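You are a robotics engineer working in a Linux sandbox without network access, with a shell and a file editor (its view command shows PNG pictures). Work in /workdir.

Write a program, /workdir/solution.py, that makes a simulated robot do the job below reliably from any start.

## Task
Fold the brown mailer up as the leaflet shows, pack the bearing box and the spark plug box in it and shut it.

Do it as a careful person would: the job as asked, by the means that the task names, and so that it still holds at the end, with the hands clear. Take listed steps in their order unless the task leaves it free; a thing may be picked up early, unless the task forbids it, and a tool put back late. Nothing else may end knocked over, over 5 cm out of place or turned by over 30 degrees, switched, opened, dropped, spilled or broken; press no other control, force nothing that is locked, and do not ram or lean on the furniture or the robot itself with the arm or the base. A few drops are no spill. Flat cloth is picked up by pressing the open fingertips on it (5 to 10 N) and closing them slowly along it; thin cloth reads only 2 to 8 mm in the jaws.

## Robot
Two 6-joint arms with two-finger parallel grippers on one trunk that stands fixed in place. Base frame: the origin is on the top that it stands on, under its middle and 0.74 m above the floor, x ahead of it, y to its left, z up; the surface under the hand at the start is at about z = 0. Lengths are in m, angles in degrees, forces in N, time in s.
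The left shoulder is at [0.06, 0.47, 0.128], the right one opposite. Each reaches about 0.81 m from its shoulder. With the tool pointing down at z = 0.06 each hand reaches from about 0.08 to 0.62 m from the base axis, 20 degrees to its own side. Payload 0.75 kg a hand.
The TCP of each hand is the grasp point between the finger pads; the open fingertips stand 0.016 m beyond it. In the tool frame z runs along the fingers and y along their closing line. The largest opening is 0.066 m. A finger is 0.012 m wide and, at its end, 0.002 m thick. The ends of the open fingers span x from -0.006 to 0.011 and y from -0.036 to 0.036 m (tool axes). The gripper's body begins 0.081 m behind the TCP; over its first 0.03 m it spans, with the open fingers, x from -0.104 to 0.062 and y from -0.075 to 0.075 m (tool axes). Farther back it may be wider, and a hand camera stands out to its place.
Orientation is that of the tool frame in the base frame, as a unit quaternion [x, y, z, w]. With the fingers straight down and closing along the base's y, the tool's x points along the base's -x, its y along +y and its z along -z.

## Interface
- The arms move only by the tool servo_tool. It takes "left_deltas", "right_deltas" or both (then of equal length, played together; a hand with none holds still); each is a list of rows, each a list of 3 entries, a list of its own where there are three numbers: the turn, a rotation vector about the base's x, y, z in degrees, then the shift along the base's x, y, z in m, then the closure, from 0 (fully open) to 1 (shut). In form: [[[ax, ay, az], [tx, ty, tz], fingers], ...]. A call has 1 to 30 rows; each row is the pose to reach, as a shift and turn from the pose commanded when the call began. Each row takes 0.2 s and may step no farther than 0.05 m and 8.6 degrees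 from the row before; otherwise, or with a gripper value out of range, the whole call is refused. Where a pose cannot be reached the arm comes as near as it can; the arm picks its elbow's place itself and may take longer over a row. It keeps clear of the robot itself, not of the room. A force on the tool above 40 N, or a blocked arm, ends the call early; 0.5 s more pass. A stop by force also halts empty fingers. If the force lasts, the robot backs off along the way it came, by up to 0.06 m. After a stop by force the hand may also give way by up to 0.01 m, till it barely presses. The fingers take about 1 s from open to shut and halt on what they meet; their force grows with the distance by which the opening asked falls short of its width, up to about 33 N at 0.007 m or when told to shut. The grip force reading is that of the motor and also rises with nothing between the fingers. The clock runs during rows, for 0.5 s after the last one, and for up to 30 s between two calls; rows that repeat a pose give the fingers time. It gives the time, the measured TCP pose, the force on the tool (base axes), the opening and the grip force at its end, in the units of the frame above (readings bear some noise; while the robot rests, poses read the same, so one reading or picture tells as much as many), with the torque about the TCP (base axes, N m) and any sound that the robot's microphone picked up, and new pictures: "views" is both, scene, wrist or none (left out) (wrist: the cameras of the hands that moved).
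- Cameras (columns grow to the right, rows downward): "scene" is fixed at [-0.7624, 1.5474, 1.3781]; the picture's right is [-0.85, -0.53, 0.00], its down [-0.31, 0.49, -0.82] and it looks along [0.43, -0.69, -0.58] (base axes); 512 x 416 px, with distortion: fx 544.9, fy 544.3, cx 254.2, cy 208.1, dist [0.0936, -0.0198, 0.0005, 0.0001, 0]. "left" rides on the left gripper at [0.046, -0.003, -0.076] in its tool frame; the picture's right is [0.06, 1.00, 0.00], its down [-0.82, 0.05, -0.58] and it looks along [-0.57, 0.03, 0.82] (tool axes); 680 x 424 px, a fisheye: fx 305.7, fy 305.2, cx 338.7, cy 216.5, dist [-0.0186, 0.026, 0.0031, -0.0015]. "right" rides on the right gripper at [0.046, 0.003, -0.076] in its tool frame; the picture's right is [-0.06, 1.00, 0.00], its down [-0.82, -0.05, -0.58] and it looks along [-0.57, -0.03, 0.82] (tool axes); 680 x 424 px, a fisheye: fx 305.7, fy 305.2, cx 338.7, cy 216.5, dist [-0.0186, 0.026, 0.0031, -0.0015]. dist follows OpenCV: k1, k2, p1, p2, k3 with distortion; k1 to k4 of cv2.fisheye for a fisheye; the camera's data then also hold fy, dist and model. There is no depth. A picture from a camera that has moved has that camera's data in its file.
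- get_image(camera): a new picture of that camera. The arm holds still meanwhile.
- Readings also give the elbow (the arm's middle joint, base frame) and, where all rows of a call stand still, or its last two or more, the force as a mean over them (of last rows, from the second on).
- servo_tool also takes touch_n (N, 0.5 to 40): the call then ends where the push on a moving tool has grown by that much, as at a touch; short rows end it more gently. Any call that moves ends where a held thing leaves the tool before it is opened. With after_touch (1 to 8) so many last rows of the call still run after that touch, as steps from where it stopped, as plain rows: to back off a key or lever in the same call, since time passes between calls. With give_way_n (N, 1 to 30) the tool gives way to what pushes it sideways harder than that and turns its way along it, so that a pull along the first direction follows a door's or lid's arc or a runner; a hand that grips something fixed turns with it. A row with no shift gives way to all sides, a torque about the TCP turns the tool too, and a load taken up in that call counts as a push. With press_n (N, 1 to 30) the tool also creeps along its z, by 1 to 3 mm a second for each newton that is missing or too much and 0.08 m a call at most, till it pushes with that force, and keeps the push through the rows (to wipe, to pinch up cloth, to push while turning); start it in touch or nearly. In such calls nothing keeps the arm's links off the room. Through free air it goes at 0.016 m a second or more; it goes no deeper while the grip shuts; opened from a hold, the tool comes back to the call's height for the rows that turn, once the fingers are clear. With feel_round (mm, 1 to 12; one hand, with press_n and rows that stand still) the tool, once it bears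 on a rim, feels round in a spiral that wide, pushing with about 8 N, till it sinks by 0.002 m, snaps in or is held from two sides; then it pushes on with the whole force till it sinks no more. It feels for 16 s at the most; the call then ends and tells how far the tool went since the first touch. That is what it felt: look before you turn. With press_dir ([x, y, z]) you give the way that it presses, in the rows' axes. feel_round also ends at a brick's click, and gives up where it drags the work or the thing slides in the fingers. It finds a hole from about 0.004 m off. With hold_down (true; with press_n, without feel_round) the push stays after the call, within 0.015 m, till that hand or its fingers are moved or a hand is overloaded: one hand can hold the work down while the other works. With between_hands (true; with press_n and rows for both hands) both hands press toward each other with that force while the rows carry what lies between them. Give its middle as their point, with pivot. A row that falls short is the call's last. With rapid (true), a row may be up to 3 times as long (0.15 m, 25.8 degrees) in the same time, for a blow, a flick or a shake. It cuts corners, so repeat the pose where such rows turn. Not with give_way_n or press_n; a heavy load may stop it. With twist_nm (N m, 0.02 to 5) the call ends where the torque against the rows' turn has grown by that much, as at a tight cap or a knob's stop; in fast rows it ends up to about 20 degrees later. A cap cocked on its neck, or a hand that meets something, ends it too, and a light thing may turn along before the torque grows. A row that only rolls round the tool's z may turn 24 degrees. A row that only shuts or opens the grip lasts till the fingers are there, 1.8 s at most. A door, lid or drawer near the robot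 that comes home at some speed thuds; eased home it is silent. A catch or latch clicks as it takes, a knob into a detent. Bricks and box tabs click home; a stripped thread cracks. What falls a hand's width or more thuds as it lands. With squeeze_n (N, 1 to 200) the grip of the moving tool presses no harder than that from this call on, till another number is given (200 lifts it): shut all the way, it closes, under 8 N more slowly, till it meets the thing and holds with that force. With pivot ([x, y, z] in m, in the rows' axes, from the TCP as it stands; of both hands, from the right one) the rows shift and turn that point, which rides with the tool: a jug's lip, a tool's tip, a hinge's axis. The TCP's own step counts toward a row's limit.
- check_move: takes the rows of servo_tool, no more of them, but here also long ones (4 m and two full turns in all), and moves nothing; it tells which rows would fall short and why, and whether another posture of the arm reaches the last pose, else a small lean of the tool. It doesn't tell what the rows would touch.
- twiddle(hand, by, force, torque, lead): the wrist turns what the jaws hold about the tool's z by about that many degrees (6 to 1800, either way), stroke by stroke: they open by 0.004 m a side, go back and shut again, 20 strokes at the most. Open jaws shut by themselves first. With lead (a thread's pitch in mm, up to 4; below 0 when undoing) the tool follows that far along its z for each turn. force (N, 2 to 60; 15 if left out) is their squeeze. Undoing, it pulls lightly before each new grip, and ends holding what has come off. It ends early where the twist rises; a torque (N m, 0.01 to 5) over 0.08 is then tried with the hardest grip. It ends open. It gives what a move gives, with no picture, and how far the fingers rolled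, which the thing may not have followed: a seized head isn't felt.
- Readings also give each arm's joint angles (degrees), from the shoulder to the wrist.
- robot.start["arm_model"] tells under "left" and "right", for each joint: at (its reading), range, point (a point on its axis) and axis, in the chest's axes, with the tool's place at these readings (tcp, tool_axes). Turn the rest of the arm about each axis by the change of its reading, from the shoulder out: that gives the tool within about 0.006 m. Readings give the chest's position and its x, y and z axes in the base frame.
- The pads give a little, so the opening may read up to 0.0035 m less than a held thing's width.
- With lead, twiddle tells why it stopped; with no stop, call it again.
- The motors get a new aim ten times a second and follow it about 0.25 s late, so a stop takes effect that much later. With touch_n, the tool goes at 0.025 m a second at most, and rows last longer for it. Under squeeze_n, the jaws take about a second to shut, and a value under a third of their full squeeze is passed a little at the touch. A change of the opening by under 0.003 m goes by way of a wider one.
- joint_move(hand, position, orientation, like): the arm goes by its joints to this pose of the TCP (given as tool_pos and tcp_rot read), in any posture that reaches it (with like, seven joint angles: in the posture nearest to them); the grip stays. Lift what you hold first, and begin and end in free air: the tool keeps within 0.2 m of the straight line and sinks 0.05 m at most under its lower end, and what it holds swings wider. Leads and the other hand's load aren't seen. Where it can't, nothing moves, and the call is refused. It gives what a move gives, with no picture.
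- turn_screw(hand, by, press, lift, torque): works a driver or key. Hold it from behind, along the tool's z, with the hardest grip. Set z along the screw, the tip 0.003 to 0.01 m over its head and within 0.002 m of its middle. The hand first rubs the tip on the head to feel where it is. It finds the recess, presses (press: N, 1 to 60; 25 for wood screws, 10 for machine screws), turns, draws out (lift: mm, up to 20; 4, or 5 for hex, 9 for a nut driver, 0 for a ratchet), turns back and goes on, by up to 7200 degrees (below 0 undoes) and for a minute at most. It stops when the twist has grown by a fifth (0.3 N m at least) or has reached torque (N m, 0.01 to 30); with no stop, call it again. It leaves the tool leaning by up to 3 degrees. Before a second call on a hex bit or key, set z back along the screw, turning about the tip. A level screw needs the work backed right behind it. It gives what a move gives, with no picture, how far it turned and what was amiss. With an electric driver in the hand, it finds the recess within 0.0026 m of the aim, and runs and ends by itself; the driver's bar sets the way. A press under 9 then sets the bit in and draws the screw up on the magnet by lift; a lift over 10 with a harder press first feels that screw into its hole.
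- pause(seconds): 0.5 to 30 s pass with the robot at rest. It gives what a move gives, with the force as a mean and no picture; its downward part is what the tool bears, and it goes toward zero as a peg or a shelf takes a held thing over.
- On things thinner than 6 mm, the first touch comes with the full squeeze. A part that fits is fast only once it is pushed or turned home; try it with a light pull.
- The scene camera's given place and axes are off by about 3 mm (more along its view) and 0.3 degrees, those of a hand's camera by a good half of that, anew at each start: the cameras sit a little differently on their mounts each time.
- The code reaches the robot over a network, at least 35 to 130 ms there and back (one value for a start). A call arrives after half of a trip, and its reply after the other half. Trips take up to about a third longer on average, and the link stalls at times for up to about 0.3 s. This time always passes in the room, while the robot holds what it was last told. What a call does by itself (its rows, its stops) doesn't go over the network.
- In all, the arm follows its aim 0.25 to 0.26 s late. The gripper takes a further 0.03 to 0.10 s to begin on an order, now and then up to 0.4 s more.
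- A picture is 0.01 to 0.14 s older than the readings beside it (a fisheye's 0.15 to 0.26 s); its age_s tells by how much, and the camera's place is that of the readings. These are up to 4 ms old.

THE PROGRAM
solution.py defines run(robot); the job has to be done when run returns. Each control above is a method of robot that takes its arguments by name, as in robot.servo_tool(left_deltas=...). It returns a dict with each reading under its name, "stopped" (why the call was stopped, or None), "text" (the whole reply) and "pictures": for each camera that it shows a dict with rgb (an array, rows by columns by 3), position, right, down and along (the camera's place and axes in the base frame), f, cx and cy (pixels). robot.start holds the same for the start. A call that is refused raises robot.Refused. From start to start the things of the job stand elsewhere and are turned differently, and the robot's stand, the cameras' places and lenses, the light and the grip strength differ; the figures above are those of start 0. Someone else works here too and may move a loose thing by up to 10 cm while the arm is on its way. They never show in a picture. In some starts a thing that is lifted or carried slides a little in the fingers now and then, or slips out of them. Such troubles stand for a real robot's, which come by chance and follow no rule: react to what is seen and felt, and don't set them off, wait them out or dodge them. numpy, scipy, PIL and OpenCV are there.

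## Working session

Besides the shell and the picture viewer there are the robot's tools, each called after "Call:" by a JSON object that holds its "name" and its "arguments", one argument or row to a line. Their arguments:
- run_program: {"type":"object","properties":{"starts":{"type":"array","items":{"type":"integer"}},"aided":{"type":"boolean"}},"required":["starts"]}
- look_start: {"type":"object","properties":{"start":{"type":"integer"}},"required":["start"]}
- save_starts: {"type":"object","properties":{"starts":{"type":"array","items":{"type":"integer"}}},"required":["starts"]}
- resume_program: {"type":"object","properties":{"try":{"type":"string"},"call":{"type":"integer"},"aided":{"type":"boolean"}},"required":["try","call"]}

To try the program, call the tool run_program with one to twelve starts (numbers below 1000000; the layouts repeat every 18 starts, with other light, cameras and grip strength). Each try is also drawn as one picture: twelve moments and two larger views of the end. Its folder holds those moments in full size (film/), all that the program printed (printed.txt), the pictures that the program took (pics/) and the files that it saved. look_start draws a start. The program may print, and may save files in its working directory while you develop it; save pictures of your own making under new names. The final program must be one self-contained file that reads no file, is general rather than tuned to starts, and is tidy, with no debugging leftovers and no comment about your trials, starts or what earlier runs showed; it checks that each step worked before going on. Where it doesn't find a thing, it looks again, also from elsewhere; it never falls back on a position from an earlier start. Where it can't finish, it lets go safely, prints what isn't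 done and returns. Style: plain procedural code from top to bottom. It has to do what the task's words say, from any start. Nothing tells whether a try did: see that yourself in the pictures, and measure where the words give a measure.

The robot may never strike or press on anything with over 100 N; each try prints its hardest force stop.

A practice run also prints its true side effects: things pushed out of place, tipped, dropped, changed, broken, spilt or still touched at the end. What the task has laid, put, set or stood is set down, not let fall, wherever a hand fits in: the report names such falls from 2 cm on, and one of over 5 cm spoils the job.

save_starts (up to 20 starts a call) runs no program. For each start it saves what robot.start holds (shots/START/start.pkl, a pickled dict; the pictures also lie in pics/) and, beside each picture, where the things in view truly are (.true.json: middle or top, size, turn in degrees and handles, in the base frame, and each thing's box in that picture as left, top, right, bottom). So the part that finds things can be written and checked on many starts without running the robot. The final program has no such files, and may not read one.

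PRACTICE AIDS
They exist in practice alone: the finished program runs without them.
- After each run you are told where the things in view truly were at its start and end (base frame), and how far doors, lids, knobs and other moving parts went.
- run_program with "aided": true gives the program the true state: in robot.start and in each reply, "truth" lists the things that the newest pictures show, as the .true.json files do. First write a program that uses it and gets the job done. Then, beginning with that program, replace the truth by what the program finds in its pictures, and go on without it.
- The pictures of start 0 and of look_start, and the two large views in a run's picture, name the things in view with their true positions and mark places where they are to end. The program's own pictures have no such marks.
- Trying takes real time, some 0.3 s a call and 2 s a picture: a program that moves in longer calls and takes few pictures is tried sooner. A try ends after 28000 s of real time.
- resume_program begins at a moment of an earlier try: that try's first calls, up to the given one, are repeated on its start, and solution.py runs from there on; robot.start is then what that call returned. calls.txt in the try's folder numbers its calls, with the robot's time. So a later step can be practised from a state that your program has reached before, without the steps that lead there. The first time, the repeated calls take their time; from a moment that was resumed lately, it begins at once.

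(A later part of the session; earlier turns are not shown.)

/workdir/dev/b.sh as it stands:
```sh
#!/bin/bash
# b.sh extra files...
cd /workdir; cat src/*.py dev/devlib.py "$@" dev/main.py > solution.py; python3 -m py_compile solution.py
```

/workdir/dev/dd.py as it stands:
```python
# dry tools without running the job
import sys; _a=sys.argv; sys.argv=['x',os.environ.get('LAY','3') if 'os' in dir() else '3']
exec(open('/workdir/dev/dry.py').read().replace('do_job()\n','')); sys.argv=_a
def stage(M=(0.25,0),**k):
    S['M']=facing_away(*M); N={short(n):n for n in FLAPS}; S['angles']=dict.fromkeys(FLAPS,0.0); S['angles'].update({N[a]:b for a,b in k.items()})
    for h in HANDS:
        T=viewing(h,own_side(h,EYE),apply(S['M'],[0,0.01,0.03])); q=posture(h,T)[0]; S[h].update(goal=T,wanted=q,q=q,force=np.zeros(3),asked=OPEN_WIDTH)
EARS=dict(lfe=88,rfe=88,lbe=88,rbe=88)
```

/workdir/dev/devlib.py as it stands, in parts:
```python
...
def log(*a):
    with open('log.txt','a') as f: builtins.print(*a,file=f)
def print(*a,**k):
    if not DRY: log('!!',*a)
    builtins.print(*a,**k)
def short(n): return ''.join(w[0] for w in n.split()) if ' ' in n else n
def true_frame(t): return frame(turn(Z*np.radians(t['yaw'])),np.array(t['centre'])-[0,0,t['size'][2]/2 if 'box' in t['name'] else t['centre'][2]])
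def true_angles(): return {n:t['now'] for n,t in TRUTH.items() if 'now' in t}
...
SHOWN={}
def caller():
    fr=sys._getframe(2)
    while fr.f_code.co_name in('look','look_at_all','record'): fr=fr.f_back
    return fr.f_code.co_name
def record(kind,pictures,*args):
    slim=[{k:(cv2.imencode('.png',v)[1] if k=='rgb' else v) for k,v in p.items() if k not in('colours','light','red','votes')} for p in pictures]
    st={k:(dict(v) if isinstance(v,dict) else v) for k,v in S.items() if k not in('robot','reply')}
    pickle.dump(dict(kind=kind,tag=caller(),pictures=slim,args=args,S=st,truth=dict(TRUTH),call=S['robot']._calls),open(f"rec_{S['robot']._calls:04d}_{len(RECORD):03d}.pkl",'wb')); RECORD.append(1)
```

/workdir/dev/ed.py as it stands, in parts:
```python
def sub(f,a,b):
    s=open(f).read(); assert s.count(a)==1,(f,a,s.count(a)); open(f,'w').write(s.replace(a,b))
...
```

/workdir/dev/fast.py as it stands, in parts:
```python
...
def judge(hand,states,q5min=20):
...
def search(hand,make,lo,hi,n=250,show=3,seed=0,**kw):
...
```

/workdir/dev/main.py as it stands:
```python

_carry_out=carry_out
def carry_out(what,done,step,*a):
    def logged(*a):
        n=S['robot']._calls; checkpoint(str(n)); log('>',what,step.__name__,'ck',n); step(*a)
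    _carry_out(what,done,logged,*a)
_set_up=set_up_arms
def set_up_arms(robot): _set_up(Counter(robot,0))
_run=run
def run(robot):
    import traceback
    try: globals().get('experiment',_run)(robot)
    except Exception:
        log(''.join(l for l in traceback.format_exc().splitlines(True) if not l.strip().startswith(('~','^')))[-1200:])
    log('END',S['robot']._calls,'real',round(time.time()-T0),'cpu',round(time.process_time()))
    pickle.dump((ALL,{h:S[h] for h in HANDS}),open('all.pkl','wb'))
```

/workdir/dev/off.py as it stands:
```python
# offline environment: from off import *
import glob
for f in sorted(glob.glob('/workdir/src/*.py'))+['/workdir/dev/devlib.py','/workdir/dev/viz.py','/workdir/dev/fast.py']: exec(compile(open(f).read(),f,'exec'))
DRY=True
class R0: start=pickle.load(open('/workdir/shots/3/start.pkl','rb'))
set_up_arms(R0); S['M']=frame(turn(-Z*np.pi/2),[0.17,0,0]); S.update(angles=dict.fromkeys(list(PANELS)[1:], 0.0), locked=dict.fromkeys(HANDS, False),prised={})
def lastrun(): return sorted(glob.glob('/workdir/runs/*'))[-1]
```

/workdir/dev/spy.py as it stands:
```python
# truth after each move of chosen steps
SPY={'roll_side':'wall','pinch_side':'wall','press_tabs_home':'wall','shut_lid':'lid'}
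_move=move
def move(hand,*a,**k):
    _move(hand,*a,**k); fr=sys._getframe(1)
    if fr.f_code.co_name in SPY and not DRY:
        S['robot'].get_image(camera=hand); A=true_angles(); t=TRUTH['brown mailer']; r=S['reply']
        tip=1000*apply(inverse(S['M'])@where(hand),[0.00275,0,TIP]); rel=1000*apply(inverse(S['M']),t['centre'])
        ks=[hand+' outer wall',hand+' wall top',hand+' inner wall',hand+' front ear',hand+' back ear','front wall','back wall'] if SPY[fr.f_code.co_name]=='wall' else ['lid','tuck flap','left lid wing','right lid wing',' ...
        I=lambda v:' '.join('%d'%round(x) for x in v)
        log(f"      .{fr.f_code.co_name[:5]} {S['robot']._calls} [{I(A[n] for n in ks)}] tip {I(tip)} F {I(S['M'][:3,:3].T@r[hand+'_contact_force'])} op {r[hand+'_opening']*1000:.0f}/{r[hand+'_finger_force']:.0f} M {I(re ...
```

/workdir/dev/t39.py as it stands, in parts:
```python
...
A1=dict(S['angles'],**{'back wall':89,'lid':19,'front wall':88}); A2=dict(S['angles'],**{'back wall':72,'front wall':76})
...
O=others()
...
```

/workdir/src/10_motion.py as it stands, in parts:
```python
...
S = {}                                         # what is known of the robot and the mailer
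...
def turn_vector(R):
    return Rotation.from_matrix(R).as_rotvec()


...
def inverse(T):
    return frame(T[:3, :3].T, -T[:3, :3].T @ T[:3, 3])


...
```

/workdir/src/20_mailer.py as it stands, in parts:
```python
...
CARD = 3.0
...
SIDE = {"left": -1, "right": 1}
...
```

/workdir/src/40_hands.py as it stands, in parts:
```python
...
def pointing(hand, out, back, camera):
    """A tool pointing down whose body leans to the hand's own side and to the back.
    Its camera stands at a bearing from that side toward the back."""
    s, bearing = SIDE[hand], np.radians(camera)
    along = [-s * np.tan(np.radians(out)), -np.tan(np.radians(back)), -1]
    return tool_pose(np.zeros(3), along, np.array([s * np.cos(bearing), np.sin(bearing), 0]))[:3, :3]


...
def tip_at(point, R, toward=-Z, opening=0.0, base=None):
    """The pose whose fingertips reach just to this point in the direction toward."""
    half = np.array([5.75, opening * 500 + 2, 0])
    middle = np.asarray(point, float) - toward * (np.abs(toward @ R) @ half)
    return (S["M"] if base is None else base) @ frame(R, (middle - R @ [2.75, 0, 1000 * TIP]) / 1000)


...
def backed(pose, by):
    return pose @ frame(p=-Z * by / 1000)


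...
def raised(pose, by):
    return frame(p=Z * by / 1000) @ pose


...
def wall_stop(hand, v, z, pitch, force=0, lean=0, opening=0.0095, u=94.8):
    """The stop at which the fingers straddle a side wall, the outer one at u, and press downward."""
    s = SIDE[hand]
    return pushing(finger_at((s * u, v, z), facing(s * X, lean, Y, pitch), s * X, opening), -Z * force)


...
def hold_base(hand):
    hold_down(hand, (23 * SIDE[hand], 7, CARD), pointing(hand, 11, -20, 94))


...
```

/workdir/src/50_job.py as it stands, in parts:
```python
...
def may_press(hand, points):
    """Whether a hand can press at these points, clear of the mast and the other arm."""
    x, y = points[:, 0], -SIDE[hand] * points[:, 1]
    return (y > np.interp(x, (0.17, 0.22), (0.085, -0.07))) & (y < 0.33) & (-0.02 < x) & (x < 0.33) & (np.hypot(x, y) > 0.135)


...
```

```bash
cd /workdir/dev; cat ed.py l.sh rec.py | head -80; python3 - <<'E'
from ed import *
sub(J,'''    return (y > np.interp(x, (0.17, 0.22), (0.085, -0.07))) & (y < 0.33) & (-0.02 < x) & (x < 0.33) & (np.hypot(x, y) > 0.135)''',
'''    return ((y > np.interp(x, (0.17, 0.22), (0.085, -0.07))) & (-0.02 < x) & (x < 0.33)
            & (np.hypot(x, y) > 0.135) & (np.hypot(x - 0.06, y - 0.47) > 0.235))''')
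sub(J,'''clear of the mast and the other arm."""''','''clear of the mast, its own foot and the other arm."""''')
E
export OMP_NUM_THREADS=1; time python3 dry.py 4 2>&1 | cut -c1-170 | tail -70
```

```text
def sub(f,a,b):
    s=open(f).read(); assert s.count(a)==1,(f,a,s.count(a)); open(f,'w').write(s.replace(a,b))
def between(f,a,b,new):
    s=open(f).read(); i=s.index(a); j=s.index(b,i) if b else len(s); open(f,'w').write(s[:i]+new+s[j:])
J='/workdir/src/50_job.py'; H='/workdir/src/40_hands.py'; L='/workdir/src/35_look.py'; V='/workdir/src/32_mailer_sight.py'; MO='/workdir/src/10_motion.py'; B='/workdir/src/33_box_sight.py'; P='/workdir/src/30_sight.py'
#!/bin/bash
# logs of the last N runs
cd /workdir; for d in $(ls runs | tail -${1:-1}); do echo "## $d"; tail -${2:-90} runs/$d/log.txt | cut -c1-200; done; date
from off import *
def load(f):
    d=pickle.load(open(f,'rb'))
    for p in d['pictures']: p['rgb']=cv2.imdecode(p['rgb'],1)
    return d
def recs(pat,kind=None):
    for f in sorted(glob.glob(f'/workdir/runs/{pat}/rec_*.pkl')):
        d=pickle.load(open(f,'rb'))
        if kind is None or d['kind']==kind:
            for p in d['pictures']: p['rgb']=cv2.imdecode(p['rgb'],1)
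            d['file']=f; yield d
def tstate(d):
    TRUTH.clear(); TRUTH.update(d['truth']); return true_frame(TRUTH['brown mailer']),{**d['S']['angles'],**true_angles()}
def setup(d):
    run=os.path.dirname(d['file']); S.update({k:(dict(v) if isinstance(v,dict) else v) for k,v in d['S'].items()})
    if 'balance' not in S['left']:
        s=int(run.split('start')[-1]); st=pickle.load(open(f'/workdir/shots/{s}/start.pkl','rb'))
        for h in HANDS: S[h]['balance']=balance_for(st['pictures'][h]['rgb'])
    return [sort_pixels(p) for p in d['pictures'] if p['camera'] in HANDS]
def overlay(p,frames,cam,reach=4,sc=1):
    e=match_edges(p,frames,cam,reach); im=cv2.resize(np.uint8(np.clip(p['colours'][...,::-1]*1.1,0,255)),None,fx=sc,fy=sc,interpolation=cv2.INTER_CUBIC)
    for px,t,o,a in zip(e['pixels'],e['trust'],e['off'],e['alone']):
        cv2.circle(im,tuple(np.int32(((px+.5)*sc-.5)*8)),int(5+3*sc),((0,255,0) if a else (255,255,0)) if t and abs(o)<1.5 else (0,0,255) if t else (255,0,255),-1,cv2.LINE_AA,3)
    return im
r roll_side 294 roll_side rail/*rail:8@100 [  69   11  115  -10   36 -102]
l lock_side 333 lock_side rail/*rail:2@100 [ 73  24  99 -24  43 -94]
l lock_side 333 let_go rail/*rail:2@33 [ 76  17  99 -21  50 -95]
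l carry 389 carry finger-1/liw:6@100 finger-1/lwt:7@100 [  72   31   86  -13   60 -102]
l carry 390 carry root-1/liw:7@11 [  74   24   78  -12   75 -103]
r carry 389 carry finger+1/riw:6@100 finger+1/rwt:7@100 [  71   28   91  -14   58 -102]
r carry 390 carry root+1/riw:7@11 [  74   20   84  -12   73 -103]
l shut_lid 521 look root+1/tf:-6@12 [ 69 -15 112  -1  72   1]
real	0m12.587s
user	0m12.354s
sys	0m0.124s
```

```bash
cd /workdir/dev; cat fast.py off.py; grep -n "def hold_base" -A3 ../old/src_066/40_hands.py; grep -n "hold_down" ../old/src_066/50_job.py; cat t39.py | head -30
```

```text
# DEV fast clearance
class Body:
    def __init__(s,parts):
        s.names=list(parts); H=[_hull(v) for v in parts.values()]
        s.eq=[np.unique(h.equations.round(5),axis=0) for h,_,_ in H]; P_=[np.unique((p/3).round()*3,axis=0) if False else p[::2] for _,p,_ in H]
        s.pts=np.concatenate(P_+[v for v in parts.values()]); s.own=np.concatenate([[k]*len(p) for k,p in enumerate(P_)]+[[k]*len(v) for k,v in enumerate(parts.values())])
        s.E=np.concatenate(s.eq).astype(np.float32); s.cut=np.cumsum([0]+[len(e) for e in s.eq])[:-1]
    def sd(s,p): return np.maximum.reduceat(p.astype(np.float32)@s.E[:,:3].T+s.E[:,3],s.cut,axis=1)
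_G={}
def gripper(o):
    o=round(o*1000)
    if o not in _G: _G[o]=Body(grip_parts(o))
    return _G[o]
_W={}
def world(ang):
    k=(tuple(sorted(ang.items())),S['M'].round(4).tobytes())
    if k not in _W: _W[k]=Body({**mailer_solids(ang),**mast_solids()})
    return _W[k]
def room(T,o,B,TB=np.eye(4),near=14,slope=True):
    "least clearance of the gripper at T (mm, mailer frame) from body B; near the fingertips it is scaled up"
    G=gripper(o); rel=inverse(TB)@T
    def weigh(d,p):
        r=np.hypot(TIP*1000-p[:,2],np.maximum(0,np.abs(p[:,1])-o*500)) if slope else np.full(len(p),99.)
        return np.where(r[:,None]<near,99,d*np.maximum(1,60/np.maximum(r,1))[:,None])
    a=weigh(B.sd(apply(rel,G.pts)),G.pts); p=apply(inverse(rel),B.pts); b=weigh(G.sd(p),p)
    i,j=np.unravel_index(a.argmin(),a.shape); k,l=np.unravel_index(b.argmin(),b.shape)
    out=min((a[i,j],G.names[G.own[i]]+'/'+B.names[j]),(b[k,l],G.names[l]+'/'+B.names[B.own[k]]))
    if slope:
        z=weigh(apply(T,G.pts)[:,2:3],G.pts)[:,0]; out=min(out,(z.min(),G.names[G.own[z.argmin()]]+'/bench'))
    return out
natural=posture
def judge(hand,states,q5min=20):
    "states: (pose, opening, angles, other pose or None, other opening)"
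    worst=(99,''); q=None; Q=[]
    for pose,o,ang,op,oo in states:
        T=to_mm(pose); worst=min(worst,room(T,o,world(ang)))
        if op is not None:
            d,n=room(T,o,gripper(oo),to_mm(op),slope=False); worst=min(worst,(d*0.7,n+'*'))
    if worst[0]<S.get('floor',-99): return worst,None
    for pose,*_ in states:
        q,bad=natural(hand,pose) if q is None else solve_joints(S[hand],pose,q); Q.append(np.degrees(q).round())
        lim=np.degrees(np.minimum(q-S[hand]['limits'][0],S[hand]['limits'][1]-q)).min()
        worst=min(worst,(-bad*1e4 if bad>1e-3 else 99,'reach'),(lim*1.5,'limit'),((abs(np.degrees(q[4]))-q5min)*1.5+10,'straight'))
    return worst,Q
def search(hand,make,lo,hi,n=250,show=3,seed=0,**kw):
    rng=np.random.default_rng(seed); lo,hi=np.array(lo,float),np.array(hi,float); res=[]; S['floor']=-99
    for k in range(n):
        if k<n//2: x=rng.uniform(lo,hi)
        else: x=np.clip(res[rng.integers(min(4,len(res)))][1]+rng.normal(size=len(lo))*(hi-lo)*0.08*(1.1-k/n)*2,lo,hi)
        x=x.round(); w,Q=judge(hand,make(*x),**kw); res.append((w,x,Q)); res.sort(key=lambda r:-r[0][0])
        if len(res)>6: S['floor']=res[5][0][0]
    S['floor']=-99
    for w,x,Q in res[:show]: print(f'{w[0]:.1f} {w[1]}',x,Q and Q[0],Q and Q[-1])
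    return res[0][1]
# offline environment: from off import *
import glob
for f in sorted(glob.glob('/workdir/src/*.py'))+['/workdir/dev/devlib.py','/workdir/dev/viz.py','/workdir/dev/fast.py']: exec(compile(open(f).read(),f,'exec'))
DRY=True
class R0: start=pickle.load(open('/workdir/shots/3/start.pkl','rb'))
set_up_arms(R0); S['M']=frame(turn(-Z*np.pi/2),[0.17,0,0]); S.update(angles=dict.fromkeys(list(PANELS)[1:], 0.0), locked=dict.fromkeys(HANDS, False),prised={})
def lastrun(): return sorted(glob.glob('/workdir/runs/*'))[-1]
124:    hold_down("left", (8, 13, CARD), pointing("left", 19, -27, -88), 17)
144:    hold_down("right", (-26, 21, CARD), pointing("right", 22, 20, 96))
198:    hold_down(other(hand), (-26 * s, 0, CARD), pointing(other(hand), 12, -17, 88))
220:    hold_down("left", (-10, -5, CARD), pointing("left", 20, -8, 100))
305:        hold_down(holder, (-10 * s, -5, CARD), pointing(holder, 20, -8, 100))
454:    hold_down("right", (91, -8, 66), pointing("right", 45, 0, 0), opening=0.06)
exec(open('dd.py').read())
stage(fw=87,bw=87,lid=15,**EARS)
A1=dict(S['angles'],**{'back wall':89,'lid':19,'front wall':88}); A2=dict(S['angles'],**{'back wall':72,'front wall':76})
def others():
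    o=[]
    for end in('front','back'):
        R = pointing("right", 50, 40, 100) if end == "back" else pointing("right", 12, -32, -80)
        for a in(55,93): o.append((push_stop(end+' wall', (75, 97 if end == "back" else -100), {end+' wall': a}, R, 0)[0],0.0))
    s=1
    for top,inner,depth in((10,30,17),(92,35,17),(88,50,38)): o.append((finger_stop('right inner wall',(163.2+depth,-15),side_angles('right',90,top,inner),facing(X,15,Y,12),-X,0.04,0,1)[0],0.04))
    o.append((hook_stop('right inner wall',(224.5,0),X,side_angles('right',70,12,50),facing(X,38,-Y,5),0)[0],0.03))
    return o
O=others()
def make(u,v,out,back,cam):
    T=tip_at((u,v,CARD),pointing('left',out,back,cam))
    return [(backed(T,b),0.0,A1,None,0) for b in(100,70,40,0)]+[(T,0.0,A2,p,o) for p,o in O]
print(judge('left',make(-10,-5,20,-8,100)))
for sd in(0,1): search('left',make,(-25,-20,5,-25,60),(10,20,35,0,130),n=260,seed=sd)
```

```bash
cd /workdir/dev; cat > t40.py <<'E'
exec(open('t39.py').read().split('def make')[0])
last=wall_stop('right', -15, 25, 12, 0, 15, 0.033, 96)[0]
O.append((last,0.033))
def make(u,v,out,back,cam):
    T=tip_at((u,v,CARD),pointing('left',out,back,cam))
    return [(backed(T,b),0.0,A1,None,0) for b in(100,70,40,0)]+[(T,0.0,A2,p,o) for p,o in O]+[(backed(raised(T,8),b),0.0,A1,last,0.033) for b in(0,20,40,60)]
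print(judge('left',make(-23,7,11,-20,94)))
for sd in(int(sys.argv[1]),): search('left',make,(-40,-20,0,-30,60),(0,25,35,0,130),n=300,seed=sd)
E
export OMP_NUM_THREADS=1; (python3 t40.py 0 & python3 t40.py 1; wait) 2>&1 | tail
```

```text
((np.float64(1.2539405822753906), 'rail/rail*'), [array([ 77.,  12., 100., -21.,  55., -95.]), array([ 76.,  16., 101., -22.,  50., -94.]), array([ 75.,  19., 101., -23.,  46., -94.]), array([ 73.,  25., 100., -24.,  41., -93.]), array([ 73.,  25., 100., -24.,  41., -93.]), array([ 73.,  25., 100., -24.,  41., -93.]), array([ 73.,  25., 100., -24.,  41., -93.]), array([ 73.,  25., 100., -24.,  41., -93.]), array([ 73.,  25., 100., -24.,  41., -93.]), array([ 73.,  25., 100., -24.,  41., -93.]), array([ 73.,  25., 100., -24.,  41., -93.]), array([ 73.,  25., 100., -24.,  41., -93.]), array([ 73.,  25., 100., -24.,  41., -93.]), array([ 73.,  24., 100., -24.,  43., -93.]), array([ 74.,  21., 100., -23.,  45., -94.]), array([ 75.,  19., 100., -22.,  48., -94.]), array([ 76.,  16., 100., -22.,  50., -95.])])
7.0 root+1/front wall [-27.   2.  19. -18.  98.] [  74.    5.  110.  -17.   43. -100.] [  73.   11.  110.  -18.   38. -100.]
6.6 root+1/front wall [-27.   2.  19. -18.  99.] [  74.    5.  110.  -17.   43. -101.] [  73.   11.  110.  -18.   38. -101.]
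6.3 rail/left front ear [-23.   2.  18. -18.  99.] [  75.    7.  108.  -17.   44. -101.] [  74.   12.  108.  -18.   40. -101.]
((np.float64(1.2539405822753906), 'rail/rail*'), [array([ 77.,  12., 100., -21.,  55., -95.]), array([ 76.,  16., 101., -22.,  50., -94.]), array([ 75.,  19., 101., -23.,  46., -94.]), array([ 73.,  25., 100., -24.,  41., -93.]), array([ 73.,  25., 100., -24.,  41., -93.]), array([ 73.,  25., 100., -24.,  41., -93.]), array([ 73.,  25., 100., -24.,  41., -93.]), array([ 73.,  25., 100., -24.,  41., -93.]), array([ 73.,  25., 100., -24.,  41., -93.]), array([ 73.,  25., 100., -24.,  41., -93.]), array([ 73.,  25., 100., -24.,  41., -93.]), array([ 73.,  25., 100., -24.,  41., -93.]), array([ 73.,  25., 100., -24.,  41., -93.]), array([ 73.,  24., 100., -24.,  43., -93.]), array([ 74.,  21., 100., -23.,  45., -94.]), array([ 75.,  19., 100., -22.,  48., -94.]), array([ 76.,  16., 100., -22.,  50., -95.])])
7.7 finger+1/front wall [-37.   2.  14. -18.  94.] [ 75.   7. 106. -18.  50. -97.] [ 74.  12. 106. -19.  45. -97.]
7.6 root+1/front wall [-40.   5.  10. -20.  93.] [ 77.  10. 103. -21.  55. -94.] [ 76.  14. 103. -22.  50. -94.]
7.6 cam/lid [-37.   2.  14. -18.  93.] [ 75.   7. 106. -18.  50. -96.] [ 74.  12. 106. -19.  45. -96.]
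```

```bash
cd /workdir/dev; python3 - <<'E'
from ed import *
sub(H,'(23 * SIDE[hand], 7, CARD), pointing(hand, 11, -20, 94))','(27 * SIDE[hand], 2, CARD), pointing(hand, 19, -18, 98))')
E
export OMP_NUM_THREADS=1; f(){ for l in "$@"; do python3 dry.py $l > /tmp/dry$l.txt 2>&1; done; }; (f 0 1 2 3 4 5 6 7 8 & f 9 10 11 12 13 14 15 16 17; wait); cat /tmp/dry4.txt | cut -c1-150; for l in $(seq 0 17); do echo "== $l"; grep -v -e "carry 3[89]" -e "shut_lid 52" /tmp/dry$l.txt | cut -c1-150 | head -8; done
```

```text
l carry 389 carry finger-1/liw:6@100 finger-1/lwt:7@100 [  72   31   86  -13   60 -102]
l carry 390 carry root-1/liw:7@11 [  74   24   78  -12   75 -103]
r carry 389 carry finger+1/riw:6@100 finger+1/rwt:7@100 [  71   28   91  -14   58 -102]
r carry 390 carry root+1/riw:7@11 [  74   20   84  -12   73 -103]
l shut_lid 521 look root+1/tf:-6@12 [ 69 -15 112  -1  72   1]
== 0
== 1
== 2
== 3
== 4
== 5
Traceback (most recent call last):
  File "/workdir/dev/dry.py", line 49, in <module>
    do_job()
    ~~~~~~^^
  File "/workdir/src/50_job.py", line 547, in do_job
    find_boxes()
    ~~~~~~~~~~^^
  File "/workdir/src/35_look.py", line 65, in find_boxes
== 6
== 7
r pick_up 367 pick_up  lim2=4 [ 62 -24 152 -12  59 -52]
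== 8
== 9
== 10
== 11
== 12
== 13
== 14
== 15
== 16
== 17
```

```bash
cd /workdir/dev; cp aided.py ../old/aided_override.py; cat > aided.py <<'E'
# log sight against truth (works without truth as well)
def sight_line(tag,ok):
    M=S['M']; f=S.get('fit') or (0,0,0,0); A=true_angles(); out=[]; n0=S['robot']._calls
    for n,a in S['angles'].items():
        fresh=n in A and n0-TRUTH[n]['call']<3; t=A[n] if fresh else a
        if abs(t-SHOWN.get(n,0))>3 or abs(t-a)>7:
            SHOWN[n]=t; out.append(f'{short(n)}={a:.0f}'+(f'/{t:.0f}' if abs(t-a)>2.5 else '' if fresh or not A else '?'))
    e=''
    if 'brown mailer' in TRUTH and n0-TRUTH['brown mailer']['call']<3 and max(map(abs,A.values()),default=0)>-1:
        t=TRUTH['brown mailer']; D=inverse(true_frame(t))@M; e=f" e({D[0,3]*1000:.0f},{D[1,3]*1000:.0f},{np.degrees(turn_vector(D[:3,:3])[2]):.1f})"+(f" TILT{t['tilt']}" if t['tilt']>2 else '')
    log(f"  {'' if ok else 'BAD '}{tag} n={n0} t={S['reply']['time']:.0f} ({M[0,3]*1000:.0f},{M[1,3]*1000:.0f},{np.degrees(np.arctan2(M[1,0],M[0,0])):.0f}){e} [{f[1]*100:.0f}% {f[2]}/{f[3]}] "+' '.join(out))
_follow,_recover,_find_box,_calibrate=follow_mailer,recover_mailer,find_box,calibrate
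def follow_mailer(pictures,expected):
    record('follow',pictures,expected); ok=_follow(pictures,expected); sight_line(caller(),ok); return ok
def recover_mailer(pictures,expected):
    ok=_recover(pictures,expected); sight_line('RECOVER',ok); return ok
def find_box(name,pictures):
    record('box',pictures,name); ok=_find_box(name,pictures); t=TRUTH.get(name); e=''
    if ok:
        T=S[name]; e=f"({T[0,3]*1000:.0f},{T[1,3]*1000:.0f},{np.degrees(np.arctan2(T[1,0],T[0,0])):.0f})"
        if t and S['robot']._calls-t['call']<3: e+=f" e({(T[0,3]-t['centre'][0])*1000:.0f},{(T[1,3]-t['centre'][1])*1000:.0f},{(np.degrees(np.arctan2(T[1,0],T[0,0]))-t['yaw']+45)%90-45:.0f})"+(f" TILT{t['tilt']}" if t['tilt']>2 else '')
    if ok or caller()!='find_boxes' or 'box' in str([f.name for f in __import__('traceback').extract_stack() if f.name=='look_at_box']): log('   ',caller(),short(name),S['robot']._calls,e or 'NOT FOUND',[round(float(f[1]),2) for f in S['found']])
    return ok
E
sed -i "s/^SPY=.*/SPY={'roll_side':'wall','pinch_side':'wall','press_tabs_home':'wall','raise_side':'wall','shut_lid':'lid'}/" spy.py
cd ..; dev/b.sh dev/aided.py dev/spy.py; ls runs | tail -3
```

```text
067_start2
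067_start5
067_start8
```

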